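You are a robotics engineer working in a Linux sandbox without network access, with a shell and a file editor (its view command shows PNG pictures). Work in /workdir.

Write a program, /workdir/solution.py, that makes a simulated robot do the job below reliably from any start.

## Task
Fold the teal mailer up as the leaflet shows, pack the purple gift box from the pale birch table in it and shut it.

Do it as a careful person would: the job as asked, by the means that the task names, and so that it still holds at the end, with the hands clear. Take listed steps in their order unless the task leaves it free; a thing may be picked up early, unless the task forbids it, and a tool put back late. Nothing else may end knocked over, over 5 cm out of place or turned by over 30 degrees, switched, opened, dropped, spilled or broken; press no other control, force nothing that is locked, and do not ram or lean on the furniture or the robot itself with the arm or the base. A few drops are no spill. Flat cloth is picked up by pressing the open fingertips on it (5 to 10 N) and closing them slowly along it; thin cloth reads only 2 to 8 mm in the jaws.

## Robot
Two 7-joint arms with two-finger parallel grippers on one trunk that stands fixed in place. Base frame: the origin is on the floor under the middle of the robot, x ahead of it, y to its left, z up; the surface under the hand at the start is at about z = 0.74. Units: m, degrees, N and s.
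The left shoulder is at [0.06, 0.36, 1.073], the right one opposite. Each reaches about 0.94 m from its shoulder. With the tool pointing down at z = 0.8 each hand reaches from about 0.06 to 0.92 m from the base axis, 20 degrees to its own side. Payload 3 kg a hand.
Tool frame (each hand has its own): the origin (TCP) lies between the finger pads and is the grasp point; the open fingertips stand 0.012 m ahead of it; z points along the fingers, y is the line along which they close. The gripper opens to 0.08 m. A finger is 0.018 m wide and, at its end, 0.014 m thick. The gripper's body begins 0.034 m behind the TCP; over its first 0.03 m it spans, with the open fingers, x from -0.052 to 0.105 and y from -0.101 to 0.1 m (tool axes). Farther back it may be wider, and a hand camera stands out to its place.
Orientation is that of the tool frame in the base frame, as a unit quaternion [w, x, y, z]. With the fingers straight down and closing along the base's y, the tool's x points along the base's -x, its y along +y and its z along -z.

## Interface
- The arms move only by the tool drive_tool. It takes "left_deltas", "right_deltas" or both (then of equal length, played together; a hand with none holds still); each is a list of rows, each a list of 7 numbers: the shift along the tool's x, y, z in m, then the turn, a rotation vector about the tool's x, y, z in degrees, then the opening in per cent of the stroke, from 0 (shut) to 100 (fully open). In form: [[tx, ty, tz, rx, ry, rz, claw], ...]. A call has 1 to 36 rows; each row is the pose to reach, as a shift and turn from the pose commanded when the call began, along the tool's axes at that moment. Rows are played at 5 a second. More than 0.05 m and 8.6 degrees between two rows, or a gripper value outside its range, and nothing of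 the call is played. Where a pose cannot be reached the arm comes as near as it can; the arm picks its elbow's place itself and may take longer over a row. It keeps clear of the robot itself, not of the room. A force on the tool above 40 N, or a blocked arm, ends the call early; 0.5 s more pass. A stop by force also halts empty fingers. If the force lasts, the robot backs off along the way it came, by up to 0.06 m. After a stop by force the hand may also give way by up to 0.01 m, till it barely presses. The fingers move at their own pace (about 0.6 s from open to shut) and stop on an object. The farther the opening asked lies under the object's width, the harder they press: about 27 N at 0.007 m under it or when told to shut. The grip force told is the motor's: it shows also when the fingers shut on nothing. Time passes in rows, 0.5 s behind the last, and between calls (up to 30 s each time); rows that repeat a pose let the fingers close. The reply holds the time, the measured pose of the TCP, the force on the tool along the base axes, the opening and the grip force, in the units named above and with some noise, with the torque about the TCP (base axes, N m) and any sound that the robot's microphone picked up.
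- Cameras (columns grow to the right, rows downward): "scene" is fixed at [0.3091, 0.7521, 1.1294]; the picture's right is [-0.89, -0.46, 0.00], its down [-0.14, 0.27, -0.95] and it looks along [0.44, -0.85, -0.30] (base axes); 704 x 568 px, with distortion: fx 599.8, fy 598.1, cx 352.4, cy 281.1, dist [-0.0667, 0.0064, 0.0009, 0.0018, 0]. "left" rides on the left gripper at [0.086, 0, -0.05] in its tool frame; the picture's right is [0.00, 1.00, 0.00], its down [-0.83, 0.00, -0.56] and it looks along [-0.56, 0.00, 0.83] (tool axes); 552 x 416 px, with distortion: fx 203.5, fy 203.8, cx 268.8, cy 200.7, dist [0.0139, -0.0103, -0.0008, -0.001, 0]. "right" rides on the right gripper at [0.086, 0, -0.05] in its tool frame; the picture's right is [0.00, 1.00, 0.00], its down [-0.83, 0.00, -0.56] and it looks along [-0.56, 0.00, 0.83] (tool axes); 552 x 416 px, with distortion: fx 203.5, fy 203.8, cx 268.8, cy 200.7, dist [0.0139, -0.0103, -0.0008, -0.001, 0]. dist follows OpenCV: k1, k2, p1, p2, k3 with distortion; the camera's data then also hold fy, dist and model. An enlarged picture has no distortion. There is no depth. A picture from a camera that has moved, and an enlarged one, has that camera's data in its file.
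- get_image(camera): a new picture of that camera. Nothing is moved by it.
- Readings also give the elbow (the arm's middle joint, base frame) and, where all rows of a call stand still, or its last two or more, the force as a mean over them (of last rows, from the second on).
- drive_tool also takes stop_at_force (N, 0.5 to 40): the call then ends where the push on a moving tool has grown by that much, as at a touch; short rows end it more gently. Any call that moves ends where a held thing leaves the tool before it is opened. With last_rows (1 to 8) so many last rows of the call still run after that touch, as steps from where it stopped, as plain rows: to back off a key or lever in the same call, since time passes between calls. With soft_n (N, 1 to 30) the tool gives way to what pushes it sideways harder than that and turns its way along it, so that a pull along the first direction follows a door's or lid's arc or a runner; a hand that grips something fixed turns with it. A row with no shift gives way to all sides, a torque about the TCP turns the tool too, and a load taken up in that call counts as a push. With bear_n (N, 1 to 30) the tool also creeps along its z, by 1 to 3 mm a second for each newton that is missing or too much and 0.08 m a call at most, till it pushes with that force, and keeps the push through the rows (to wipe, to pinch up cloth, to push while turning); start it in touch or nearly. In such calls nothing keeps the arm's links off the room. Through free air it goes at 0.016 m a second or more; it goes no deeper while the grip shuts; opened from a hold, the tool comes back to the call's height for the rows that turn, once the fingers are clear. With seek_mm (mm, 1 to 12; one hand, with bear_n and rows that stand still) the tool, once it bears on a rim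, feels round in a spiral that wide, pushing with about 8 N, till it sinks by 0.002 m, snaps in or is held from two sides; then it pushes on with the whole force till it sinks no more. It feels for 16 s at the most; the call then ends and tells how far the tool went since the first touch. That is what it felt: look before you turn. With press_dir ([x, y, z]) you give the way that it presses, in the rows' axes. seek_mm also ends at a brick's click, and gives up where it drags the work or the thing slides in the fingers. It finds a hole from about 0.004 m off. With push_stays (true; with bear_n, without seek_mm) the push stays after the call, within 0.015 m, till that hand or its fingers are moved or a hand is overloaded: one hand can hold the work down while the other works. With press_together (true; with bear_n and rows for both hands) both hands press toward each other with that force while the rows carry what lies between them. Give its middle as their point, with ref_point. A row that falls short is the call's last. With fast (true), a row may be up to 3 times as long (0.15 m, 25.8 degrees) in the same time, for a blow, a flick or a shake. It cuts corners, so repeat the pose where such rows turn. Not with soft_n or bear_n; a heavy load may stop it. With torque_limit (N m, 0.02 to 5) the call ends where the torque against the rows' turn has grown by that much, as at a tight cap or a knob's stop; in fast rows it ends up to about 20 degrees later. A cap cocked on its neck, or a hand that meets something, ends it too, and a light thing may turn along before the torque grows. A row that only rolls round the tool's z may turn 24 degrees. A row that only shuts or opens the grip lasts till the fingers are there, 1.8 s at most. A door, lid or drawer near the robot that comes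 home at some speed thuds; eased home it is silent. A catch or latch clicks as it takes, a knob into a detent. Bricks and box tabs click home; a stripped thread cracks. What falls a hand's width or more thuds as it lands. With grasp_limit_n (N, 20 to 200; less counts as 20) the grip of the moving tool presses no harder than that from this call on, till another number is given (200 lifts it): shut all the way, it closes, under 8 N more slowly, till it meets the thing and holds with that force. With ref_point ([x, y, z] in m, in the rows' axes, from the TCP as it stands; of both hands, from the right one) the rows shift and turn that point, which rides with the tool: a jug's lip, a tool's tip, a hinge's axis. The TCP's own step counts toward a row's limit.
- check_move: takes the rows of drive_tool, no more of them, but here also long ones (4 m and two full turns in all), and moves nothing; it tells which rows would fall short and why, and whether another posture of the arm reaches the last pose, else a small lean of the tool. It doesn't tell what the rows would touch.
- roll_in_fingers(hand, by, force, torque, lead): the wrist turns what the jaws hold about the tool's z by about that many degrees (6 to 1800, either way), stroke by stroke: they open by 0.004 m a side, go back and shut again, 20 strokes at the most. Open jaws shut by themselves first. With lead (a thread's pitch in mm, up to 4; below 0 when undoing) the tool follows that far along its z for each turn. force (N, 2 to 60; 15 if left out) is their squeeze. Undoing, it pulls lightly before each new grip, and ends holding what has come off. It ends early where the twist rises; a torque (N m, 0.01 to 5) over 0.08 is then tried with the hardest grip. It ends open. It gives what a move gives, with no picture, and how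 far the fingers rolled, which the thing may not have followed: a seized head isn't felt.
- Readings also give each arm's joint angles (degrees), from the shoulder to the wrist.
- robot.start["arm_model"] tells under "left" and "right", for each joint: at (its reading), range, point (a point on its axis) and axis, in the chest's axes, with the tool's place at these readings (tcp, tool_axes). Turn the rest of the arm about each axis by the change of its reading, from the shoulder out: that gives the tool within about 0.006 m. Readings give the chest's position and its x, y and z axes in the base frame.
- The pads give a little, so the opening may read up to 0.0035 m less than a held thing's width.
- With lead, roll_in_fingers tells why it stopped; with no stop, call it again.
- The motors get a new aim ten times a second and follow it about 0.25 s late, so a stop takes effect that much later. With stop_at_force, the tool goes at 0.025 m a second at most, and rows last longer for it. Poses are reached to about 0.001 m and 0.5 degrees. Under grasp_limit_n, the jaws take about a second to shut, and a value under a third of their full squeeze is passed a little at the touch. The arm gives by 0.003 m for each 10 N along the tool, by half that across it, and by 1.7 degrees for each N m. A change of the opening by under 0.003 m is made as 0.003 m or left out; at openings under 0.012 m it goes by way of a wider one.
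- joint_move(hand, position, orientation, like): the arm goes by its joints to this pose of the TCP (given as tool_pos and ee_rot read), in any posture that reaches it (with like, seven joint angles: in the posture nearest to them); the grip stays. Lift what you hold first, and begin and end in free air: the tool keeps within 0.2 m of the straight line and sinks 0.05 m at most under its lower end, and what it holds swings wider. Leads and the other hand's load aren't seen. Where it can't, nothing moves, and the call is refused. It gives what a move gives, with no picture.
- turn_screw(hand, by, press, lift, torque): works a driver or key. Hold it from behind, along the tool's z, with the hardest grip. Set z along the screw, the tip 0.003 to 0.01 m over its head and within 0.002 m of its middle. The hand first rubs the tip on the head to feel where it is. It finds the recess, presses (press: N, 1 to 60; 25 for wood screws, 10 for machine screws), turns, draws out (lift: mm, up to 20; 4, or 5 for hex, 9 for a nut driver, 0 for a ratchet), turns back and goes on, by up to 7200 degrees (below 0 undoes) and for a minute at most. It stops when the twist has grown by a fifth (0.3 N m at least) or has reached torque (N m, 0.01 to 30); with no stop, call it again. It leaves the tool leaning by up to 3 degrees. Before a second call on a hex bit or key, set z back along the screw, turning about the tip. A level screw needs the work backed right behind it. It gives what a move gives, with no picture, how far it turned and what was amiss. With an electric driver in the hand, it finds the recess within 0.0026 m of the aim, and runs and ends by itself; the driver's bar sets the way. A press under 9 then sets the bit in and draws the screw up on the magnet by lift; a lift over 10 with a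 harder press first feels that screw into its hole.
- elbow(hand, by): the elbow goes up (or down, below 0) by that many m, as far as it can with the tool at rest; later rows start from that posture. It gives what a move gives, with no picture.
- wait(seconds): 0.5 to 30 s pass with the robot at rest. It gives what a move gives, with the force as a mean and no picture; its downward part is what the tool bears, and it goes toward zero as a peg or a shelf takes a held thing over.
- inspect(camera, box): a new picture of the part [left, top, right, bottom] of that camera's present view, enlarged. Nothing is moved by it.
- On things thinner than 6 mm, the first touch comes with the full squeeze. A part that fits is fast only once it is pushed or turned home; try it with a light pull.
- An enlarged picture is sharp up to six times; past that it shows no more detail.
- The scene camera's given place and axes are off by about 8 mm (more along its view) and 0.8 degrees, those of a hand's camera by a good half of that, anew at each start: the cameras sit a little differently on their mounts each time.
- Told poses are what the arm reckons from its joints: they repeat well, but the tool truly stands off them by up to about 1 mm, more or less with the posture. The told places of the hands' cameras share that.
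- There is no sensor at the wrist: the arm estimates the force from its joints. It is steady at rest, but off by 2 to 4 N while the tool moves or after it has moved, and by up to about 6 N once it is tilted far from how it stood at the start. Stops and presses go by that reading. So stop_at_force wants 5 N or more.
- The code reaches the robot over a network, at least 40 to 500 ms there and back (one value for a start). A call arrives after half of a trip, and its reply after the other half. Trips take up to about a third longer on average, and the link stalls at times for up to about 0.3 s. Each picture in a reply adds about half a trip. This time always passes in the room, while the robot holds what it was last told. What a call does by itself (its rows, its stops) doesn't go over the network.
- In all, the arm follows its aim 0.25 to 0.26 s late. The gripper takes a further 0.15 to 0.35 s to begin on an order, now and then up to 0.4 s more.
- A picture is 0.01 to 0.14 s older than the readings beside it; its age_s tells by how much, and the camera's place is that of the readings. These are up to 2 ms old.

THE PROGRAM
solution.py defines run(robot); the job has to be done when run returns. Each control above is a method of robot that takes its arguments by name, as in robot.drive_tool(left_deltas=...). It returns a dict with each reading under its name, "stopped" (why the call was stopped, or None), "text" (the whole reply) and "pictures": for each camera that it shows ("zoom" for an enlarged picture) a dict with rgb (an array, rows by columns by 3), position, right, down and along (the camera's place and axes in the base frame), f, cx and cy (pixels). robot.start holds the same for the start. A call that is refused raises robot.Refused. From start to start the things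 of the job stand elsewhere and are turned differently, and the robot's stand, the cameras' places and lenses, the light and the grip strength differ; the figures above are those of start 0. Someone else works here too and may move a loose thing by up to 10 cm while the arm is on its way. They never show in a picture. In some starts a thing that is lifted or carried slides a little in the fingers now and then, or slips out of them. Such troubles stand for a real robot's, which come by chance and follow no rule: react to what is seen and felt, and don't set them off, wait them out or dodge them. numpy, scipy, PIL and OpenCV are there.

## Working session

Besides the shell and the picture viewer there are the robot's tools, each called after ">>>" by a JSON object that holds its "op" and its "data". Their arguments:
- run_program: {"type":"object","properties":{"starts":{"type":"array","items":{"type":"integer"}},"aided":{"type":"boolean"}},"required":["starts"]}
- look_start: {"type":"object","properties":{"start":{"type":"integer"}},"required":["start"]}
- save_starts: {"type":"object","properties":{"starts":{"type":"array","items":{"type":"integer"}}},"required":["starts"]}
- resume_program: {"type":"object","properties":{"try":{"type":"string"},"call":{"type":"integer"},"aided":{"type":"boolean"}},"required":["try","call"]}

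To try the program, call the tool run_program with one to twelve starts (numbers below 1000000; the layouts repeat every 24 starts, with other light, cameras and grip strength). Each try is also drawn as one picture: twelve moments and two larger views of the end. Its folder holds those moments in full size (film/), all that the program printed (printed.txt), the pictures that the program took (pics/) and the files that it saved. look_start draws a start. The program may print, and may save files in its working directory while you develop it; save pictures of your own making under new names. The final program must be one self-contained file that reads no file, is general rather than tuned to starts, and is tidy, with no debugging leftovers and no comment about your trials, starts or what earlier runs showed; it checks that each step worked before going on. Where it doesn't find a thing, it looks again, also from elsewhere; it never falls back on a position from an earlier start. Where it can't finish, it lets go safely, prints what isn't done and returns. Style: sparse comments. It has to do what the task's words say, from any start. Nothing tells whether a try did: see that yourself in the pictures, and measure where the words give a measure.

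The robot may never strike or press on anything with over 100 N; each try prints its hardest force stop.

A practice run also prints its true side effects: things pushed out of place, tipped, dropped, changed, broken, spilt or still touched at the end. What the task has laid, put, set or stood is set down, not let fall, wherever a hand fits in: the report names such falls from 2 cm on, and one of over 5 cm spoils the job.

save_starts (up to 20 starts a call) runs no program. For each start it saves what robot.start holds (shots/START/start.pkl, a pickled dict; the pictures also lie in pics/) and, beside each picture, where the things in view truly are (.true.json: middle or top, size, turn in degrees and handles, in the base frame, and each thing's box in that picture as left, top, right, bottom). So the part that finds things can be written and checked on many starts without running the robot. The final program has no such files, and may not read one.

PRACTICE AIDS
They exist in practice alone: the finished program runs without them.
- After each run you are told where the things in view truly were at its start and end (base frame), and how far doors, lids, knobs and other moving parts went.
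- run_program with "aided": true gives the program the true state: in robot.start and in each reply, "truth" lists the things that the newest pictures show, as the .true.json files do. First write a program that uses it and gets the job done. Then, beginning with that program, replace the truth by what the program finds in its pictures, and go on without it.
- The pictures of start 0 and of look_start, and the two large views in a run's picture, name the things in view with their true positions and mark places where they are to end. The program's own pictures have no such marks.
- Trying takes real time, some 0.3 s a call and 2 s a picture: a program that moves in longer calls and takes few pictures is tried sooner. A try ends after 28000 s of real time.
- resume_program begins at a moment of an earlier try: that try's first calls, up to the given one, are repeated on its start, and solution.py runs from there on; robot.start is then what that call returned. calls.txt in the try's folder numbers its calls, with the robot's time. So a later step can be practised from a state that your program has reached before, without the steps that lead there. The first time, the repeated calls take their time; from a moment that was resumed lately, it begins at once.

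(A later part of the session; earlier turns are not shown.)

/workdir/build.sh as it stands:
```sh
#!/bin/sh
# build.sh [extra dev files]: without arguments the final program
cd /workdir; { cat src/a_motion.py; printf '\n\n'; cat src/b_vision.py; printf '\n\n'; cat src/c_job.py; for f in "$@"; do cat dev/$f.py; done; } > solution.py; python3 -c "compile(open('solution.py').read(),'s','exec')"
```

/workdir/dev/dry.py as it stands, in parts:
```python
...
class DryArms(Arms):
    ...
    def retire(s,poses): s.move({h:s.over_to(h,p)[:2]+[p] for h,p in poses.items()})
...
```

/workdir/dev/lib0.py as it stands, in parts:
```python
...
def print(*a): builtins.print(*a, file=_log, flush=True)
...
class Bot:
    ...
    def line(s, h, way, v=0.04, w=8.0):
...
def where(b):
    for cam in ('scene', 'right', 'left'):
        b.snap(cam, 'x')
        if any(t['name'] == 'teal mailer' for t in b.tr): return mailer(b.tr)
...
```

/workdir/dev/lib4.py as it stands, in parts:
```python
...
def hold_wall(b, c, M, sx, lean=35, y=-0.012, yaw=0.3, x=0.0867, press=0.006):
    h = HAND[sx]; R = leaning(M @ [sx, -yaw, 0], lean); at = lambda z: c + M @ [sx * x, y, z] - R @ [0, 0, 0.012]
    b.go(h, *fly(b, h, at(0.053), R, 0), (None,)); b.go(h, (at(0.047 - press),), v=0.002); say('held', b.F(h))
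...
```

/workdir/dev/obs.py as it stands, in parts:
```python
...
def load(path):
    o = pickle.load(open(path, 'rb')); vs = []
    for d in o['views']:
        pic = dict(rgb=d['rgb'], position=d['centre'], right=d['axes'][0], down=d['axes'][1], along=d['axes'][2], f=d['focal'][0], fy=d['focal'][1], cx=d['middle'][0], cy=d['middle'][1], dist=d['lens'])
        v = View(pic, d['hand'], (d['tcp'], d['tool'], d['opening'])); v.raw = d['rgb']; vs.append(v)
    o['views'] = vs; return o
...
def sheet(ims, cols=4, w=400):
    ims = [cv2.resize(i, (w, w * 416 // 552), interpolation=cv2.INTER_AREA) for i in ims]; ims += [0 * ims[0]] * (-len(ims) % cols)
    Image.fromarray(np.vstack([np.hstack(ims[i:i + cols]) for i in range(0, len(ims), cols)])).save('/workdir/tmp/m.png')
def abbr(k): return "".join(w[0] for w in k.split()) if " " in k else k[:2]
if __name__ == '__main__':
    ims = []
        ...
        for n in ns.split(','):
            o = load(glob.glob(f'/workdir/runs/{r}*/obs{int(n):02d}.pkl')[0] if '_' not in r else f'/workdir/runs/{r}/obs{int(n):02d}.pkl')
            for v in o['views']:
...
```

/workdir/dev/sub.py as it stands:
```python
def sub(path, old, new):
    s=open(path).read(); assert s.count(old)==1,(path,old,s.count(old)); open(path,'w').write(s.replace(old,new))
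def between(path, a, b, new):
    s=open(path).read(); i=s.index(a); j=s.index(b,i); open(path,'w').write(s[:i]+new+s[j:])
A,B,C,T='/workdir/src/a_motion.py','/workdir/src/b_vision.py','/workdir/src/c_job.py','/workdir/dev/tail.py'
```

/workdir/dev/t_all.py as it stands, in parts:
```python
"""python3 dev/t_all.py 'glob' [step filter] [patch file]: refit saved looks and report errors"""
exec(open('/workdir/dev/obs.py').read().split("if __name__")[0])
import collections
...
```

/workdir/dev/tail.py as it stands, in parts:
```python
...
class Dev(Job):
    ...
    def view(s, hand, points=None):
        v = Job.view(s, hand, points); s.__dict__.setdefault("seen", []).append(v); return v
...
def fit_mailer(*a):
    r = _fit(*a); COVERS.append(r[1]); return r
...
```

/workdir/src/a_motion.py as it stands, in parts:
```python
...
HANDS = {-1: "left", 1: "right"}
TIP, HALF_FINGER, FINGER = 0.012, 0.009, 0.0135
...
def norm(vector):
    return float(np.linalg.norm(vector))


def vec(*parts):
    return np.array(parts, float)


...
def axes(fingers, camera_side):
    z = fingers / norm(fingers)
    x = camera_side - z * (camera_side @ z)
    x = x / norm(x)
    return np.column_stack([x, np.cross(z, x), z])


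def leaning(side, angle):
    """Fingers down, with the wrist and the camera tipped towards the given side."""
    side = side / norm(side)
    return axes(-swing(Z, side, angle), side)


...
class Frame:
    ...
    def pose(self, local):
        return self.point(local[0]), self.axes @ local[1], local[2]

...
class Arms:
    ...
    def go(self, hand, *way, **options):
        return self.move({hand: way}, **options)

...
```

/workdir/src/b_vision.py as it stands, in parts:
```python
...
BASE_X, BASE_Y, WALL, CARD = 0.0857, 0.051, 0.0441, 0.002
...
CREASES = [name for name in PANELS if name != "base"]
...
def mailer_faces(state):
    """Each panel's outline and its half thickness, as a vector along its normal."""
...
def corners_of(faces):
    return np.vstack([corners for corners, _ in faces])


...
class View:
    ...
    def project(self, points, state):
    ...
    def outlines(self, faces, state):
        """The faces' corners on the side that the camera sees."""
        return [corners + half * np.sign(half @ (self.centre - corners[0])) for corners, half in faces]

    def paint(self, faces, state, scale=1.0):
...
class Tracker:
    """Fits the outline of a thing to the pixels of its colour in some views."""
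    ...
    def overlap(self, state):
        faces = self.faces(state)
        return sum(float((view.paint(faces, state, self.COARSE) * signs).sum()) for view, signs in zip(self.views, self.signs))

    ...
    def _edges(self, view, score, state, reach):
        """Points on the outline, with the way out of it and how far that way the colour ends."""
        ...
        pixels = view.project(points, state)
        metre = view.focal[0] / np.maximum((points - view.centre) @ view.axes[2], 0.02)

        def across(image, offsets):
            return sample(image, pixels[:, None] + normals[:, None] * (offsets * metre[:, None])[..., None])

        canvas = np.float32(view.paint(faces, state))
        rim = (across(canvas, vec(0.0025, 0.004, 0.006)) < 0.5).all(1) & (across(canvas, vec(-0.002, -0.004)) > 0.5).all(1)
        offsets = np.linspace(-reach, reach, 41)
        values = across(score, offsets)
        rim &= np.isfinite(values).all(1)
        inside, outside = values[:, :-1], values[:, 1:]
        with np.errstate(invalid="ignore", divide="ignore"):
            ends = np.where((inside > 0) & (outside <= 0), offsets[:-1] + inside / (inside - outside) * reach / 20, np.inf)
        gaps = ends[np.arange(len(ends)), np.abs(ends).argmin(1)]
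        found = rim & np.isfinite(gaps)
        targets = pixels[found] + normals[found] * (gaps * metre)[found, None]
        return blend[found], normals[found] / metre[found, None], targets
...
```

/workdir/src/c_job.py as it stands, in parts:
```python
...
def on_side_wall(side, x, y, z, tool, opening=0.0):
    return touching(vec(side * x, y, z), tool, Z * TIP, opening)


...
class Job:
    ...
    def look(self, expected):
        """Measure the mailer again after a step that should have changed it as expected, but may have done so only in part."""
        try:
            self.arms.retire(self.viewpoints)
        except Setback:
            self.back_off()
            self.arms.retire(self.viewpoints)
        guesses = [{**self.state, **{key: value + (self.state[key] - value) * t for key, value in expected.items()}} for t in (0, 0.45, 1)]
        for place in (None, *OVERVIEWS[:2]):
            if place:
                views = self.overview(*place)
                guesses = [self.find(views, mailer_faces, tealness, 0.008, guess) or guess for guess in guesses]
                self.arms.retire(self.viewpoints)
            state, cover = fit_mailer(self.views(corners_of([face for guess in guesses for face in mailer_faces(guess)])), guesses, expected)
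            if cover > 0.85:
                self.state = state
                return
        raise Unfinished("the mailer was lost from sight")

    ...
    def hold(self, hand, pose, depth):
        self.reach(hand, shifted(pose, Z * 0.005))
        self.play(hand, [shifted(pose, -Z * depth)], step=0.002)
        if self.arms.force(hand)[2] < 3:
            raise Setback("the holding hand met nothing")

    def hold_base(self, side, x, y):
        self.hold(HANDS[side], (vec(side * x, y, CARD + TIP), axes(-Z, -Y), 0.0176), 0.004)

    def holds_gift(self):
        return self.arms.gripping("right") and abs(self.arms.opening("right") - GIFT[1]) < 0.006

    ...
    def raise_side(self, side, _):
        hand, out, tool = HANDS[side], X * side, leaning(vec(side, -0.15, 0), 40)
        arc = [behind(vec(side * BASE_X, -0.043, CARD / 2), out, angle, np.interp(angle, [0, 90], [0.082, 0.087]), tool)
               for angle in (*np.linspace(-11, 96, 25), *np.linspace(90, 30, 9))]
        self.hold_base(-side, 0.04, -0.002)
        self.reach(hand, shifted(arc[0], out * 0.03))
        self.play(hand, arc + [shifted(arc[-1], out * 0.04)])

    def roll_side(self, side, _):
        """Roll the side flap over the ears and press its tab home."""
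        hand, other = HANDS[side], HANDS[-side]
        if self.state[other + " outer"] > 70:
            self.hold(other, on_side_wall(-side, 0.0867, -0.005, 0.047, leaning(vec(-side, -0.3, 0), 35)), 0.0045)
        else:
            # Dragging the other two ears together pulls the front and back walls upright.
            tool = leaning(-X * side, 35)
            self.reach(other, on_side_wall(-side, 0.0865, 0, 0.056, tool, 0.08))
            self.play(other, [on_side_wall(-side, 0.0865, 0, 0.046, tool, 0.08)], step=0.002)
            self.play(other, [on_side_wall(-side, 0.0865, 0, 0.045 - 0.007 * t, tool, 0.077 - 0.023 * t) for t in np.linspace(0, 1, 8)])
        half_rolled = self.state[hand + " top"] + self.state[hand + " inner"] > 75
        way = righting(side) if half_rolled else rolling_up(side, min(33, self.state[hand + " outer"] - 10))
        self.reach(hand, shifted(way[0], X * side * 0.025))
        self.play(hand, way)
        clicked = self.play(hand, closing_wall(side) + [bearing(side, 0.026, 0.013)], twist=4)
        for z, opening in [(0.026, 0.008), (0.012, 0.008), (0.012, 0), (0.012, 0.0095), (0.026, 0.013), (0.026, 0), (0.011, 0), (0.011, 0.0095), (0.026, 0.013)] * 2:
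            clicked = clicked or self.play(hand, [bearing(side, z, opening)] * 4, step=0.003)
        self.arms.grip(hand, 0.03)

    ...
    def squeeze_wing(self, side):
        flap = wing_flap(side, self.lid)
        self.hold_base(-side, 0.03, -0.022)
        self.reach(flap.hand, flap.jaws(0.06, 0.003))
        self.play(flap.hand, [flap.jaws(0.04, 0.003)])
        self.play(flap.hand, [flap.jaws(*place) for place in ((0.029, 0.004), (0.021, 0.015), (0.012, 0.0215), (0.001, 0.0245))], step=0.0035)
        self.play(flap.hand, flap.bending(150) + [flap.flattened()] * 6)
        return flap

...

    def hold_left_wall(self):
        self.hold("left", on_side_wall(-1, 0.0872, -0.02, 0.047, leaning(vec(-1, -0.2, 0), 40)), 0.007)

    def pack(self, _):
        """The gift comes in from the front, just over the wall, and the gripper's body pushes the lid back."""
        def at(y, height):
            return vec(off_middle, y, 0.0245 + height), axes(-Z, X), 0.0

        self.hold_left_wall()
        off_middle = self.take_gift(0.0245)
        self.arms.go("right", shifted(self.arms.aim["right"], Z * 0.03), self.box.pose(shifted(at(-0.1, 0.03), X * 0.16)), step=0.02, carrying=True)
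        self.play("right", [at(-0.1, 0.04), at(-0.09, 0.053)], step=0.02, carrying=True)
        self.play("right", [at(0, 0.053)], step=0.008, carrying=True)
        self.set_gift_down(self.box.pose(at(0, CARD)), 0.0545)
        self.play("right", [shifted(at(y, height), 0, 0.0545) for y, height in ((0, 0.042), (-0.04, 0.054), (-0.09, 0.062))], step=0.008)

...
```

```bash
cd /workdir; cat > tmp/p1.py <<'EOF'
_i = Tracker.__init__
def _init(self, faces, colour, views):
    _i(self, faces, colour, views)
    out = []
    for s in self.scores:
        c = cv2.morphologyEx(np.nan_to_num(s, nan=-1), cv2.MORPH_CLOSE, cv2.getStructuringElement(cv2.MORPH_ELLIPSE, (K, K)))
        out.append(np.where(np.isnan(s), np.nan, c).astype(np.float32))
    self.scores = out
Tracker.__init__ = _init
K = 7
EOF
sed 's/K = 7/K = 11/' tmp/p1.py > tmp/p2.py
(python3 dev/t_all.py 068,065 raise,move,fold,lock,bend,pack,shut tmp/p1.py > tmp/o1.txt &  python3 dev/t_all.py 068,065 raise,move,fold,lock,bend,pack,shut tmp/p2.py > tmp/o2.txt; wait); cat tmp/o1.txt tmp/o2.txt
```

```text
raise the front wall     n= 6 mean=[-0.5  0.5  0.1] max=[1.9 1.4 0.7] cov=0.96
raise the back wall      n= 6 mean=[-0.3  0.1  0.3] max=[0.8 0.8 0.5] cov=0.95
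move the mailer          n=24 mean=[0.2 0.4 0.1] max=[1.4 3.  0.5] cov=0.94 065_start11:25{}
fold the left ears       n= 6 mean=[ 0.1 -2.3  0. ] max=[1.1 3.6 0.2] cov=0.95 065_start8:16{}
fold the right ears      n= 6 mean=[ 0.1 -0.3  0.1] max=[1.2 1.9 0.3] cov=0.96
raise the right side     n= 6 mean=[ 0.3  0.2 -0. ] max=[1.6 0.8 0.3] cov=0.95
lock the right side      n= 6 mean=[0.4 0.6 0.2] max=[1.7 1.5 0.5] cov=0.95
raise the left side      n= 6 mean=[-0.2  0.7  0.3] max=[1.2 1.5 0.6] cov=0.95
lock the left side       n= 6 mean=[-0.1  1.1 -0.3] max=[1.5 2.6 0.6] cov=0.94
bend the wings           n= 6 mean=[0.2 2.1 0. ] max=[1.5 4.1 0.5] cov=0.95 068_start10:23{}
fold the right wing      n= 6 mean=[-0.  1. -0.] max=[1.2 1.8 0.5] cov=0.94
fold the left wing and t n= 7 mean=[0.2 0.9 0.1] max=[1.4 2.8 0.4] cov=0.92 068_start10:25{'lw': (104, 63)}
pack the gift box        n= 6 mean=[0.2 0.8 0. ] max=[1.  2.  0.5] cov=0.93
shut the lid             n= 8 mean=[-0.  -0.2 -0. ] max=[1.3 1.2 0.7] cov=0.91
per fit 1.0
raise the front wall     n= 6 mean=[-0.5  0.5  0.1] max=[1.9 1.4 0.7] cov=0.96
raise the back wall      n= 6 mean=[-0.3  0.1  0.3] max=[0.8 0.8 0.5] cov=0.95
move the mailer          n=24 mean=[0.2 0.4 0.1] max=[1.4 3.  0.5] cov=0.94 065_start11:25{}
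fold the left ears       n= 6 mean=[ 0.1 -2.4  0. ] max=[1.1 3.6 0.2] cov=0.95 065_start8:16{}
fold the right ears      n= 6 mean=[ 0.1 -0.2  0. ] max=[1.2 1.8 0.3] cov=0.96
raise the right side     n= 6 mean=[ 0.3  0.2 -0. ] max=[1.6 0.8 0.4] cov=0.95
lock the right side      n= 6 mean=[0.4 0.7 0.2] max=[1.7 1.6 0.5] cov=0.95
raise the left side      n= 6 mean=[-0.2  0.7  0.3] max=[1.2 1.5 0.6] cov=0.95
lock the left side       n= 6 mean=[-0.1  0.9 -0.2] max=[1.7 1.4 0.4] cov=0.94
bend the wings           n= 6 mean=[0.2 2.1 0. ] max=[1.5 4.1 0.5] cov=0.95 068_start10:23{}
fold the right wing      n= 6 mean=[-0.  1. -0.] max=[1.2 1.8 0.5] cov=0.94
fold the left wing and t n= 7 mean=[0.2 0.7 0.1] max=[1.4 1.4 0.4] cov=0.92 068_start10:25{'lw': (104, 63)}
pack the gift box        n= 6 mean=[0.2 0.8 0. ] max=[1.  2.1 0.5] cov=0.93
shut the lid             n= 8 mean=[-0.  -0.2 -0. ] max=[1.3 1.2 0.7] cov=0.91
per fit 0.97
```

```bash
cd /workdir; cat > dev/t_res.py <<'EOF'
"""python3 dev/t_res.py RUN:n [patch]: edge gaps at the true state (red: colour ends inside, blue: outside)"""
exec(open('/workdir/dev/obs.py').read().split("if __name__")[0])
if len(sys.argv) > 2: exec(open(sys.argv[2]).read())
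r, n = sys.argv[1].split(':'); o = load(f'/workdir/runs/{r}/obs{int(n):02d}.pkl'); T = {**o['got'], **o['truth']}
print({abbr(k): (round(T[k], 1), round(o['got'][k], 1)) for k in CREASES})
tr = Tracker(mailer_faces, mailerness, o['views']); ims = []
for v, sc in zip(tr.views, tr.scores):
    blend, normals, targets = tr._edges(v, sc, T, 0.006)
    px = v.project(blend @ np.vstack(v.outlines(mailer_faces(T), T)), T); gap = ((targets - px) * normals).sum(1) * 1000
    im = cv2.resize(np.clip(v.raw * 1.5, 0, 255).astype(np.uint8), None, fx=3, fy=3, interpolation=cv2.INTER_CUBIC)
    for i, (p, t, g) in enumerate(zip(px, targets, gap)):
        cv2.line(im, tuple(np.int32(p * 3 + 1)), tuple(np.int32(t * 3 + 1)), (255, 0, 0) if g < 0 else (0, 80, 255), 2)
        if i % 3 == 0: cv2.putText(im, f'{g:.1f}', tuple(np.int32(p * 3 + 8)), 0, 0.5, (255, 255, 255), 1)
    lo, hi = np.int32(px.min(0) * 3 - 50).clip(0), np.int32(px.max(0) * 3 + 60); ims.append(im[lo[1]:hi[1], lo[0]:hi[0]])
h = max(i.shape[0] for i in ims); Image.fromarray(np.hstack([np.pad(i, ((0, h - len(i)), (0, 0), (0, 0))) for i in ims])).save('/workdir/tmp/m.png')
EOF
python3 dev/t_res.py 068_start10:23 tmp/p2.py
```

```text
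{'fr': (89.0, 89.0), 'ba': (89.0, 89.0), 'li': (88.2, 89.0), 'tu': (1.3, 0.0), 'lfe': (89.4, 89.0), 'lbe': (89.4, 89.0), 'lw': (21.5, np.float64(24.8)), 'lo': (89.4, np.float64(88.4)), 'lt': (90.9, 89.0), 'rfe': (89.4, 89.0), 'rbe': (89.4, 89.0), 'rw': (21.8, np.float64(26.9)), 'ro': (89.4, np.float64(89.6)), 'rt': (89.6, 89.0), 'ri': (89.4, 89.0)}
```

View /workdir/tmp/m.png

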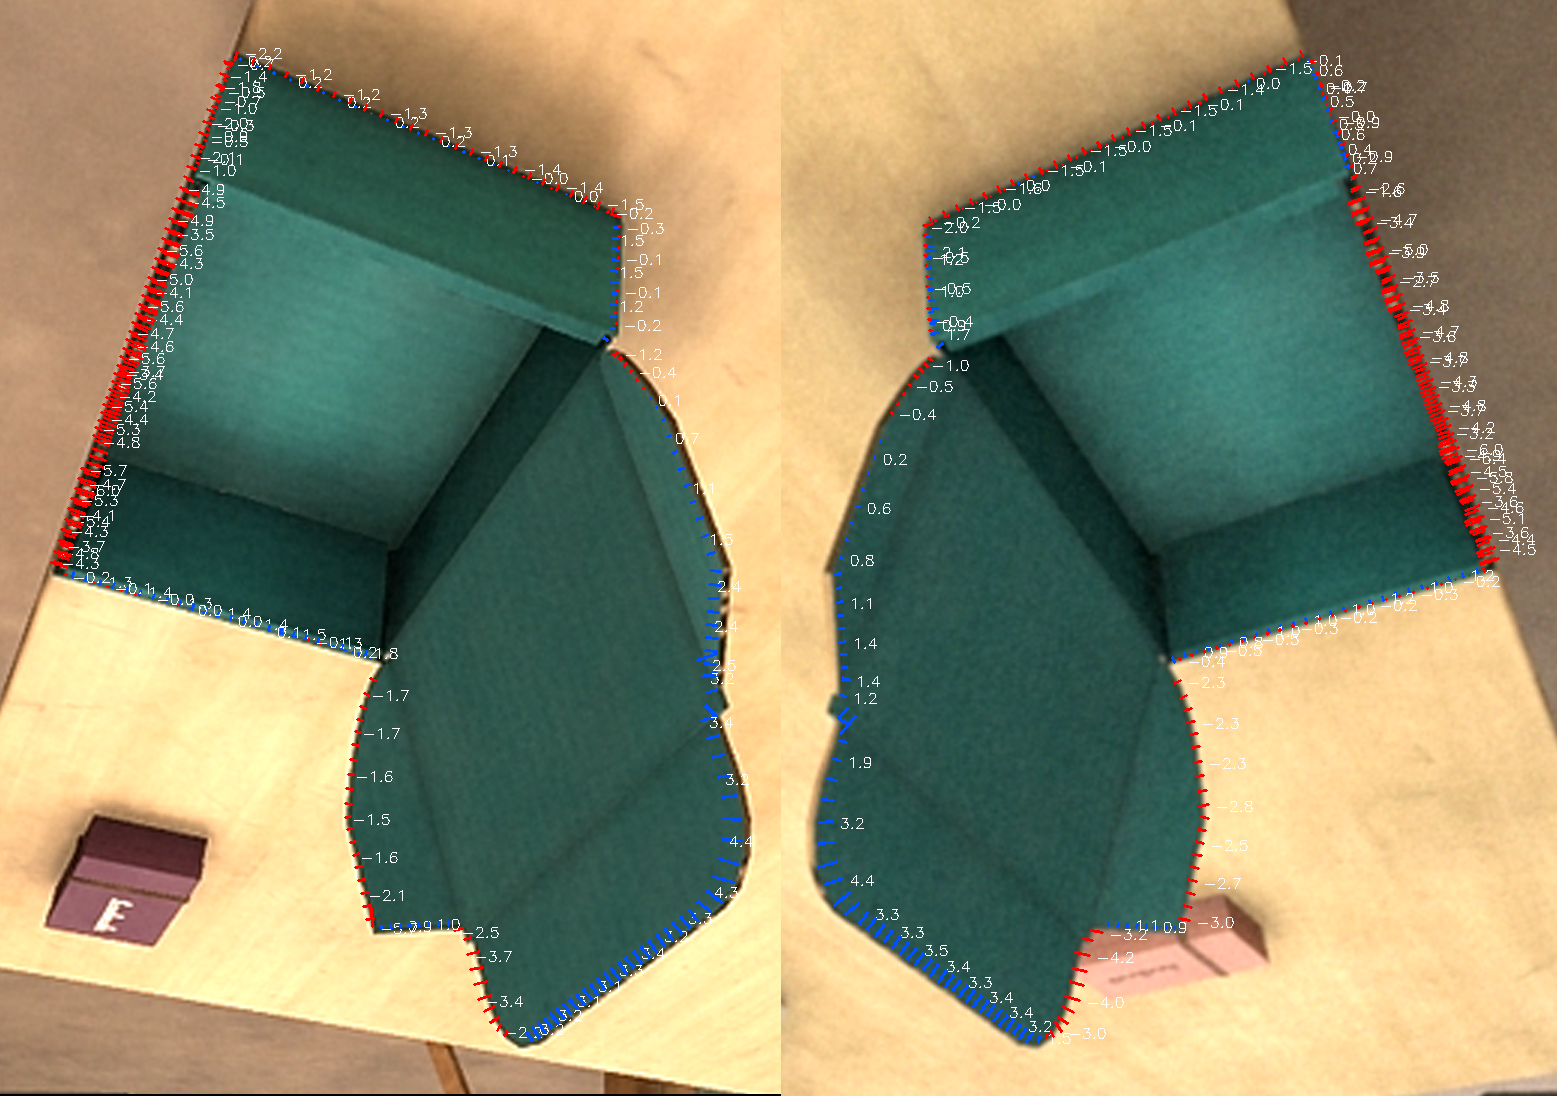

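```bash
cd /workdir; cat > tmp/p3.py <<'EOF'
exec(open('/workdir/tmp/p2.py').read())
LIM = 0.08
_e = Tracker._edges
def _edges(self, view, score, state, reach):
    blend, normals, targets = _e(self, view, score, state, reach)
    faces = self.faces(state)
    thin = [(c, h) for c, h in faces if norm(h) and abs(h @ (c.mean(0) - view.centre)) < LIM * norm(h) * norm(c.mean(0) - view.centre) and np.ptp(c, axis=0).max() > 0.12]
    if not thin: return blend, normals, targets
    mask = cv2.dilate(view.paint(thin, state), np.ones((9, 9)))
    px = np.int32(view.project(blend @ np.vstack(view.outlines(faces, state)), state).round()).clip(0, view.size - 1).astype(int)
    keep = mask[px[:, 1], px[:, 0]] == 0
    return blend[keep], normals[keep], targets[keep]
Tracker._edges = _edges
EOF
sed 's/ and np.ptp(c, axis=0).max() > 0.12//' tmp/p3.py > tmp/p4.py
(python3 dev/t_all.py 068,065 raise,move,fold,lock,bend,pack,shut tmp/p3.py > tmp/o1.txt &  python3 dev/t_all.py 068,065 raise,move,fold,lock,bend,pack,shut tmp/p4.py > tmp/o2.txt; wait); cat tmp/o1.txt tmp/o2.txt
```

```text
raise the front wall     n= 6 mean=[-0.5  0.5  0.1] max=[1.9 1.4 0.7] cov=0.96
raise the back wall      n= 6 mean=[-0.3  0.1  0.3] max=[0.8 0.8 0.5] cov=0.95
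move the mailer          n=24 mean=[0.2 0.5 0.1] max=[1.6 2.  0.6] cov=0.94
fold the left ears       n= 6 mean=[ 0.1  0.6 -0. ] max=[1.1 1.  0.3] cov=0.96
fold the right ears      n= 6 mean=[ 0.   0.6 -0. ] max=[1.1 1.2 0.2] cov=0.96
raise the right side     n= 6 mean=[ 0.3  0.  -0.1] max=[1.6 1.2 0.3] cov=0.95
lock the right side      n= 6 mean=[0.4 0.7 0.2] max=[1.7 1.6 0.5] cov=0.95
raise the left side      n= 6 mean=[-0.2  0.9  0.4] max=[1.2 1.6 0.7] cov=0.94
lock the left side       n= 6 mean=[-0.   0.8 -0.1] max=[1.7 1.4 0.3] cov=0.93
bend the wings           n= 6 mean=[0.1 1.1 0. ] max=[1.4 2.1 0.4] cov=0.94
fold the right wing      n= 6 mean=[-0.1  0.4 -0.1] max=[1.2 1.6 0.5] cov=0.93
fold the left wing and t n= 7 mean=[ 0.1  0.1 -0.1] max=[1.4 1.7 0.6] cov=0.92 068_start10:25{'lw': (104, 60)}
pack the gift box        n= 6 mean=[ 0.2  0.6 -0.1] max=[1.  1.9 0.5] cov=0.93
shut the lid             n= 8 mean=[-0.  -0.3 -0. ] max=[1.3 1.4 0.7] cov=0.91
per fit 1.11
raise the front wall     n= 6 mean=[-0.5  0.5  0.1] max=[1.9 1.4 0.7] cov=0.96
raise the back wall      n= 6 mean=[-0.3  0.1  0.3] max=[0.8 0.8 0.5] cov=0.95
move the mailer          n=24 mean=[0.2 0.5 0.1] max=[1.6 2.  0.6] cov=0.94
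fold the left ears       n= 6 mean=[0.1 0.9 0.1] max=[1.1 1.8 0.4] cov=0.96
fold the right ears      n= 6 mean=[ 0.   0.6 -0. ] max=[1.1 1.2 0.2] cov=0.96
raise the right side     n= 6 mean=[ 0.3  0.  -0.1] max=[1.6 1.2 0.3] cov=0.95
lock the right side      n= 6 mean=[0.4 0.7 0.2] max=[1.7 1.6 0.5] cov=0.95
raise the left side      n= 6 mean=[-0.2  0.9  0.4] max=[1.2 1.6 0.7] cov=0.94
lock the left side       n= 6 mean=[-0.   0.8 -0.1] max=[1.7 1.4 0.3] cov=0.93
bend the wings           n= 6 mean=[0.1 1.1 0. ] max=[1.4 2.1 0.4] cov=0.94
fold the right wing      n= 6 mean=[-0.1  0.4 -0.1] max=[1.2 1.6 0.5] cov=0.93
fold the left wing and t n= 7 mean=[ 0.1  0.1 -0.1] max=[1.4 1.7 0.6] cov=0.92 068_start10:25{'lw': (104, 60)}
pack the gift box        n= 6 mean=[ 0.2  0.6 -0.1] max=[1.  1.9 0.5] cov=0.93
shut the lid             n= 8 mean=[-0.  -0.3 -0. ] max=[1.3 1.4 0.7] cov=0.91
per fit 1.1
```

```bash
cd /workdir; sed "1d" tmp/p4.py > tmp/p5.py; python3 dev/t_all.py 068,065 raise,move,fold,lock,bend,pack,shut tmp/p5.py > tmp/o1.txt &
cat > tmp/w.py <<'EOF'
exec(open('/workdir/dev/obs.py').read().split("if __name__")[0])
for r,n,k in (('068_start10',25,'left wing'),('068_start2',28,'left wing'),('068_start3',26,'left wing'),('068_start4',25,'left wing'),('068_start10',24,'right wing'),('068_start2',27,'right wing'),('068_start10',25,'tuck')):
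    o=load(f'/workdir/runs/{r}/obs{n}.pkl'); T={**o['got'],**o['truth']}; tr=Tracker(mailer_faces,mailerness,o['views'])
    print(r,k,round(T[k]),[int(tr.overlap({**T,k:a})-tr.overlap(T)) for a in range(20,141,10)], int(tr.overlap(T)), round(T['lid']), round(o['got']['lid']))
EOF
python3 tmp/w.py; wait; cat tmp/o1.txt
```

```text
068_start10 left wing 104 [-39, -14, -11, -21, -23, -33, -19, -13, 4, 13, 12, -15, -34] 3703 -3 -3
068_start2 left wing 104 [-47, -7, -36, -36, -52, -47, -33, -28, -8, 2, -1, -36, -50] 3932 -5 -5
068_start3 left wing 104 [-28, -29, -37, -39, -48, -35, -32, -19, 0, 5, -15, -39, -73] 3736 -6 -6
068_start4 left wing 104 [-52, 2, -20, -36, -38, -42, -36, -17, 0, 10, -2, -18, -50] 3880 -5 -5
068_start10 right wing 91 [-104, -35, -22, -21, -20, -25, -14, 0, 4, -13, -32, -60, -93] 4861 -23 -23
068_start2 right wing 95 [-140, -87, -37, -24, -23, -23, -14, -3, 1, -18, -43, -75, -104] 5228 -23 -23
068_start10 tuck 69 [-171, -57, -31, -18, 15, 0, -16, -26, -17, -10, -24, -23, -23] 3703 -3 -3
raise the front wall     n= 6 mean=[-0.5  0.5  0.1] max=[1.9 1.4 0.6] cov=0.96
raise the back wall      n= 6 mean=[-0.3  0.1  0.3] max=[0.8 0.8 0.5] cov=0.95
move the mailer          n=24 mean=[0.2 0.5 0.1] max=[1.6 2.  0.6] cov=0.94
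fold the left ears       n= 6 mean=[0.1 0.9 0.1] max=[1.  1.5 0.3] cov=0.96
fold the right ears      n= 6 mean=[-0.   0.6 -0. ] max=[1.1 1.3 0.2] cov=0.96
raise the right side     n= 6 mean=[ 0.3  0.  -0.1] max=[1.6 1.2 0.3] cov=0.95
lock the right side      n= 6 mean=[0.4 0.6 0.2] max=[1.7 1.5 0.5] cov=0.95
raise the left side      n= 6 mean=[-0.2  0.9  0.4] max=[1.2 1.6 0.7] cov=0.94
lock the left side       n= 6 mean=[-0.   0.8 -0.1] max=[1.7 1.5 0.3] cov=0.93
bend the wings           n= 6 mean=[ 0.1  1.1 -0. ] max=[1.3 2.1 0.4] cov=0.94
fold the right wing      n= 6 mean=[-0.1  0.4 -0.1] max=[1.2 1.8 0.5] cov=0.93
fold the left wing and t n= 7 mean=[ 0.2  0.1 -0.1] max=[1.4 1.7 0.6] cov=0.92 068_start10:25{'lw': (104, 60)}
pack the gift box        n= 6 mean=[ 0.2  0.6 -0.1] max=[1.  1.9 0.5] cov=0.93
shut the lid             n= 8 mean=[-0.  -0.3 -0. ] max=[1.3 1.4 0.7] cov=0.91
per fit 1.01
```

```bash
cd /workdir; cat > tmp/ed.py <<'EOF'
exec(open('/workdir/dev/sub.py').read())
sub(B, '''        offsets = np.linspace(-reach, reach, 41)
''', '''        # Card that is seen edge-on shows its brown flutes.
        edge_on = [(c, half) for c, half in faces if abs(half @ (c[0] - view.centre)) < 0.08 * norm(half) * norm(c[0] - view.centre)]
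        if edge_on:
            rim &= across(cv2.dilate(np.float32(view.paint(edge_on, state)), np.ones((9, 9))), vec(0))[:, 0] < 0.5
        offsets = np.linspace(-reach, reach, 41)
''')
sub(C, '''            state, cover = fit_mailer(self.views(corners_of([face for guess in guesses for face in mailer_faces(guess)])), guesses, expected)
''', '''            outline = corners_of([face for guess in guesses for face in mailer_faces(guess)])
            views = self.views(outline)
            if any("wing" in key for key in expected):
                self.arms.go("left", self.station.pose((vec(-0.02, 0.02, 0.28), leaning(-X, 20), 0.08)))
                views.append(self.view("left", outline))
                self.arms.retire(self.viewpoints)
            state, cover = fit_mailer(views, guesses, expected)
''')
sub(C, '''    def holds_gift(self):''', '''    def hold_wall(self, side, depth=0.007):
        self.hold(HANDS[side], on_side_wall(side, 0.087, -0.015, 0.047, leaning(vec(side, -0.3, 0), 38)), depth)

    def holds_gift(self):''')
sub(C, '''            self.hold(other, on_side_wall(-side, 0.0867, -0.005, 0.047, leaning(vec(-side, -0.3, 0), 35)), 0.0045)
''', '''            self.hold_wall(-side, 0.0045)
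''')
sub(C, '''        self.hold_base(-side, 0.03, -0.022)
''', '''        self.hold_wall(-side)
''')
sub(C, '''    def hold_left_wall(self):
        self.hold("left", on_side_wall(-1, 0.0872, -0.02, 0.047, leaning(vec(-1, -0.2, 0), 40)), 0.007)

''', '')
s = open(C).read().replace("self.hold_left_wall()", "self.hold_wall(-1)"); open(C, 'w').write(s)
sub(C, '''    def hold_base(self, side, x, y):
        self.hold(HANDS[side], (vec(side * x, y, CARD + TIP), axes(-Z, -Y), 0.0176), 0.004)

''', '')
sub(C, '''        self.hold_base(-side, 0.04, -0.002)
''', '''        self.hold(HANDS[-side], (vec(-side * 0.04, -0.002, CARD + TIP), axes(-Z, -Y), 0.0176), 0.004)
''')
sub(C, '''[(0.026, 0.008), (0.012, 0.008), (0.012, 0), (0.012, 0.0095), (0.026, 0.013), (0.026, 0), (0.011, 0), (0.011, 0.0095), (0.026, 0.013)] * 2:''',
 '''[(0.026, 0.008), (0.013, 0.008), (0.013, 0), (0.024, 0.01), (0.012, 0.01), (0.012, 0), (0.026, 0.013)] * 2:''')
EOF
python3 tmp/ed.py; grep -h "probe" runs/068*/log.txt | cut -c1-170; python3 dev/dry.py 0.48 0.05 wing lock pack shut & python3 dev/dry.py 0.63 0.12 wing lock pack shut > tmp/o2.txt; wait; cat tmp/o2.txt
```

```text
   probe r z=0.026 o=0.013  F=[ 0.1  2.3 -0.5] z=0.0260 w=0.0132 o/t/i=89.0/79.3/92.1 end=(-11.0,3.5) fr=88.2 ba=83.7
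   probe r z=0.026 o=0.008  F=[-0.1 -0.8  0.5] z=0.0257 w=0.0079 o/t/i=90.3/80.3/98.6 end=(-5.5,2.8) fr=87.7 ba=83.4
   probe r z=0.012 o=0.008 CLICK F=[-2.7 -5.5 18.5] z=0.0192 w=0.0089 o/t/i=90.5/89.5/89.6 end=(-5.4,2.0) fr=87.5 ba=83.9
   probe l z=0.026 o=0.013  F=[-0.3 -0.6 -0.3] z=0.0258 w=0.0135 o/t/i=89.4/86.2/92.8 end=(-5.4,2.4) fr=89.9 ba=87.9
   probe l z=0.026 o=0.008  F=[-0.1 -2.1 -0.6] z=0.0262 w=0.0073 o/t/i=89.4/86.8/93.3 end=(-4.6,2.3) fr=89.9 ba=87.9
   probe l z=0.012 o=0.008 CLICK F=[-3.2 -0.3 19.2] z=0.0192 w=0.0076 o/t/i=89.9/90.4/88.6 end=(-5.5,2.0) fr=89.9 ba=89.2
   probe r z=0.026 o=0.013  F=[ 0.5 -0.9  0.5] z=0.0264 w=0.0132 o/t/i=88.9/79.2/90.5 end=(-12.3,3.8) fr=87.1 ba=83.2
   probe r z=0.026 o=0.008  F=[ 0.  -3.   0.1] z=0.0261 w=0.0081 o/t/i=90.5/79.4/99.5 end=(-5.5,2.8) fr=86.5 ba=83.2
   probe r z=0.012 o=0.008 CLICK F=[-1.1 -6.4 19.9] z=0.0191 w=0.0087 o/t/i=90.6/89.7/89.4 end=(-5.4,2.0) fr=86.3 ba=83.9
   probe l z=0.026 o=0.013  F=[ 1.2  1.4 -2.3] z=0.0266 w=0.0132 o/t/i=89.4/74.4/102.0 end=(-7.2,3.4) fr=89.9 ba=87.9
   probe l z=0.026 o=0.008  F=[ 1.  -1.8 -3.8] z=0.0269 w=0.009 o/t/i=89.5/74.7/103.2 end=(-6.1,3.3) fr=89.9 ba=87.9
   probe l z=0.012 o=0.008  F=[-0.5 -1.9 17.7] z=0.0201 w=0.0084 o/t/i=89.4/74.8/103.0 end=(-6.2,3.3) fr=89.9 ba=87.9
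   probe l z=0.012 o=0  F=[-2.7  0.6 19.4] z=0.0201 w=0.0063 o/t/i=89.6/78.2/102.3 end=(-4.2,3.0) fr=89.9 ba=87.9
   probe l z=0.012 o=0.0095  F=[ 2.2 -0.4 -1.6] z=0.0198 w=0.0087 o/t/i=89.4/82.8/96.2 end=(-5.4,2.7) fr=89.9 ba=87.9
   probe l z=0.026 o=0.013 CLICK F=[ 1.5 -0.6 -4.7] z=0.0267 w=0.0126 o/t/i=89.4/90.6/88.4 end=(-5.4,2.0) fr=89.9 ba=89.0
   probe r z=0.026 o=0.013  F=[0.2 2.5 1.2] z=0.0262 w=0.0124 o/t/i=89.1/77.4/95.6 end=(-9.8,3.5) fr=88.9 ba=82.9
   probe r z=0.026 o=0.008  F=[-0.9 -1.2  1.1] z=0.0263 w=0.0077 o/t/i=90.4/73.3/104.5 end=(-6.2,3.3) fr=88.5 ba=83.5
   probe r z=0.012 o=0.008  F=[-3.7 -6.5 23.6] z=0.0206 w=0.0084 o/t/i=90.3/74.2/103.7 end=(-6.1,3.3) fr=88.2 ba=83.7
   probe r z=0.012 o=0  F=[-1.6 -6.6 23.2] z=0.0204 w=0.0062 o/t/i=90.3/78.2/102.4 end=(-4.2,2.9) fr=88.4 ba=84.0
   probe r z=0.012 o=0.0095  F=[-0.2  0.1  1.6] z=0.0205 w=0.0084 o/t/i=89.4/78.8/100.1 end=(-5.4,3.0) fr=88.5 ba=84.0
   probe r z=0.026 o=0.013 CLICK F=[0.1 0.8 0.3] z=0.0263 w=0.0124 o/t/i=89.3/89.2/89.8 end=(-5.4,2.1) fr=88.5 ba=84.5
   probe l z=0.026 o=0.013  F=[-0.7 -1.6  0.9] z=0.0262 w=0.013 o/t/i=89.0/77.3/94.7 end=(-10.5,3.6) fr=89.1 ba=87.9
   probe l z=0.026 o=0.008  F=[-2.5  2.1  0.6] z=0.0264 w=0.009 o/t/i=90.5/73.1/103.3 end=(-7.2,3.4) fr=89.1 ba=87.9
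   probe l z=0.012 o=0.008  F=[-2.9  6.  23.6] z=0.0205 w=0.009 o/t/i=90.5/73.2/103.5 end=(-7.0,3.4) fr=89.1 ba=87.9
   probe l z=0.012 o=0  F=[-3.   8.2 21.4] z=0.0204 w=0.0065 o/t/i=90.4/78.3/102.2 end=(-4.2,2.9) fr=89.1 ba=88.0
   probe l z=0.012 o=0.0095 CLICK F=[-1.3  5.3 19.1] z=0.0193 w=0.0093 o/t/i=90.7/96.0/84.1 end=(-4.6,1.5) fr=89.1 ba=88.2
   probe r z=0.026 o=0.013  F=[-4.1  2.3  4.9] z=0.0283 w=0.0141 o/t/i=88.9/89.4/76.8 end=(-14.9,3.6) fr=88.1 ba=86.7
   probe r z=0.026 o=0.008  F=[ 0.3  0.2 -2. ] z=0.0263 w=0.0087 o/t/i=89.4/73.9/104.0 end=(-6.1,3.4) fr=87.2 ba=83.2
   probe r z=0.012 o=0.008  F=[-3.7 -1.6 19.8] z=0.0205 w=0.0089 o/t/i=89.8/75.2/102.5 end=(-6.3,3.3) fr=87.1 ba=83.4
   probe r z=0.012 o=0  F=[-5.8 -4.5 19.5] z=0.0201 w=0.0065 o/t/i=90.0/80.0/100.5 end=(-4.3,2.8) fr=87.2 ba=83.5
   probe r z=0.012 o=0.0095  F=[ 0.   1.6 -2.1] z=0.0201 w=0.0087 o/t/i=89.4/82.0/97.0 end=(-5.4,2.7) fr=87.5 ba=83.4
   probe r z=0.026 o=0.013  F=[-1.6 -0.1 -1.4] z=0.0257 w=0.0127 o/t/i=89.3/87.6/91.4 end=(-5.4,2.3) fr=87.4 ba=83.5
   probe r z=0.026 o=0 CLICK F=[-2.3 -1.7 -1.6] z=0.0257 w=0.0065 o/t/i=90.0/88.0/92.6 end=(-4.2,2.2) fr=87.5 ba=83.8
   probe l z=0.026 o=0.013  F=[ 1.4  4.  -1.7] z=0.0265 w=0.0133 o/t/i=90.3/77.2/91.9 end=(-12.7,3.8) fr=89.2 ba=87.9
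   probe l z=0.026 o=0.008  F=[ 1.1  4.2 -2.3] z=0.0263 w=0.0074 o/t/i=90.5/78.2/101.2 end=(-5.1,2.9) fr=89.2 ba=87.9
   probe l z=0.012 o=0.008 CLICK F=[-3.9  8.4 16.7] z=0.0195 w=0.0078 o/t/i=90.5/89.6/89.6 end=(-5.3,2.0) fr=89.2 ba=88.0
lock the right side        n=119 table=22(r44body)
lock the left side         n=111 table=22(l36body)
bend the wings             n=93
fold the right wing        n=127 yel=22(r50body)
fold the left wing and the n=203 hh=7(148cam/blk)
pack the gift box          n=124 hh=24(100blk/blk)
shut the lid               n=123
lock the right side        n=119 table=22(r44body)
lock the left side         n=111 table=22(l36body)
bend the wings             n=93
fold the right wing        n=127 yel=16(r50body)
fold the left wing and the n=203 ik=-226(r117) lim=0(r111j2) hh=7(148cam/blk)
pack the gift box          n=125 hh=24(102blk/blk)
shut the lid               n=124 ik=-593(r122) lim=0(r40j4) hh=0(82blk/l6)
```

```bash
cd /workdir; grep -h "station" runs/06[58]*/log.txt | grep "true edge" | cut -c1-70; python3 dev/dry.py 0.63 0.05 > tmp/o2.txt & python3 dev/dry.py 0.48 0.0; wait; cat tmp/o2.txt
```

```text
   station [0.5321 0.07   0.74  ] -7.951386703658792e-15 true edge 0.5
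   station [0.5301 0.     0.74  ] -0.5729386976834944 true edge 0.53 p
   station [0.6271 0.     0.74  ] -7.951386703658792e-15 true edge 0.6
   station [0.5321 0.1    0.74  ] -7.951386703658792e-15 true edge 0.5
   station [0.476 0.    0.74 ] -0.5729386976834944 true edge 0.48 park
   station [0.525 0.    0.74 ] -7.951386703658792e-15 true edge 0.53 p
   station [0.4769 0.     0.74  ] -7.951386703658792e-15 true edge 0.4
raise the front wall       n=87 hh=21(66blk/body) table=12(r40f-)
raise the back wall        n=147 table=6(l82body)
move the mailer            n=62
fold the left ears         n=132 yel=22(r18body) table=15(r18f+)
fold the right ears        n=132 yel=21(r82cam) table=15(l18f+)
move the mailer            n=50
raise the right side       n=88 ik=-133(r87) lim=0(r76j6) hh=18(62body/f-tip) table=4(r38body)
lock the right side        n=119 table=22(r44body)
move the mailer            n=50
raise the left side        n=88 ik=-133(l87) lim=0(l76j6) hh=18(62f+tip/body) table=4(l38body)
lock the left side         n=111 table=22(l36body)
move the mailer            n=52
bend the wings             n=93
fold the right wing        n=127 yel=22(r50body)
fold the left wing and the n=203 hh=7(148cam/blk)
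pack the gift box          n=124 hh=24(100blk/blk)
shut the lid               n=123
raise the front wall       n=87 hh=21(66blk/body) table=12(r40f-)
raise the back wall        n=147 hh=20(64blk/l5) table=6(l82body)
move the mailer            n=62
fold the left ears         n=132 yel=22(r18body) table=15(r18f+)
fold the right ears        n=132 yel=21(r82cam) table=15(l18f-)
move the mailer            n=50
raise the right side       n=88 hh=18(62body/f-tip) table=4(r38body)
lock the right side        n=119 table=22(r44body)
move the mailer            n=50
raise the left side        n=88 hh=18(62f+tip/body) table=4(l38body)
lock the left side         n=111 table=22(l36body)
move the mailer            n=49
bend the wings             n=93
fold the right wing        n=127 yel=16(r50body)
fold the left wing and the n=203 ik=-2(r111) hh=7(148cam/blk)
pack the gift box          n=125 hh=24(102blk/blk)
shut the lid               n=124 ik=-2(r27)
```

```bash
cd /workdir; ./build.sh tail; python3 dev/brief.py 068_start2 | grep -n '!' | cut -c1-200; python3 dev/t_all.py 068_start10 bend,fold,move
```

```text
move the mailer          n= 4 mean=[ 0.6  1.1 -0.1] max=[1.  1.5 0.5] cov=0.94
fold the left ears       n= 1 mean=[ 0.5  1.2 -0.2] max=[0.5 1.2 0.2] cov=0.96
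fold the right ears      n= 1 mean=[ 0.5  1.3 -0.2] max=[0.5 1.3 0.2] cov=0.96
bend the wings           n= 1 mean=[ 0.1  1.8 -0.1] max=[0.1 1.8 0.1] cov=0.94
fold the right wing      n= 1 mean=[ 0.3  1.8 -0.3] max=[0.3 1.8 0.3] cov=0.95
fold the left wing and t n= 2 mean=[-0.   0.6 -0.2] max=[0.1 1.7 0.6] cov=0.92 068_start10:25{'lw': (104, 60)}
per fit 1.22
```

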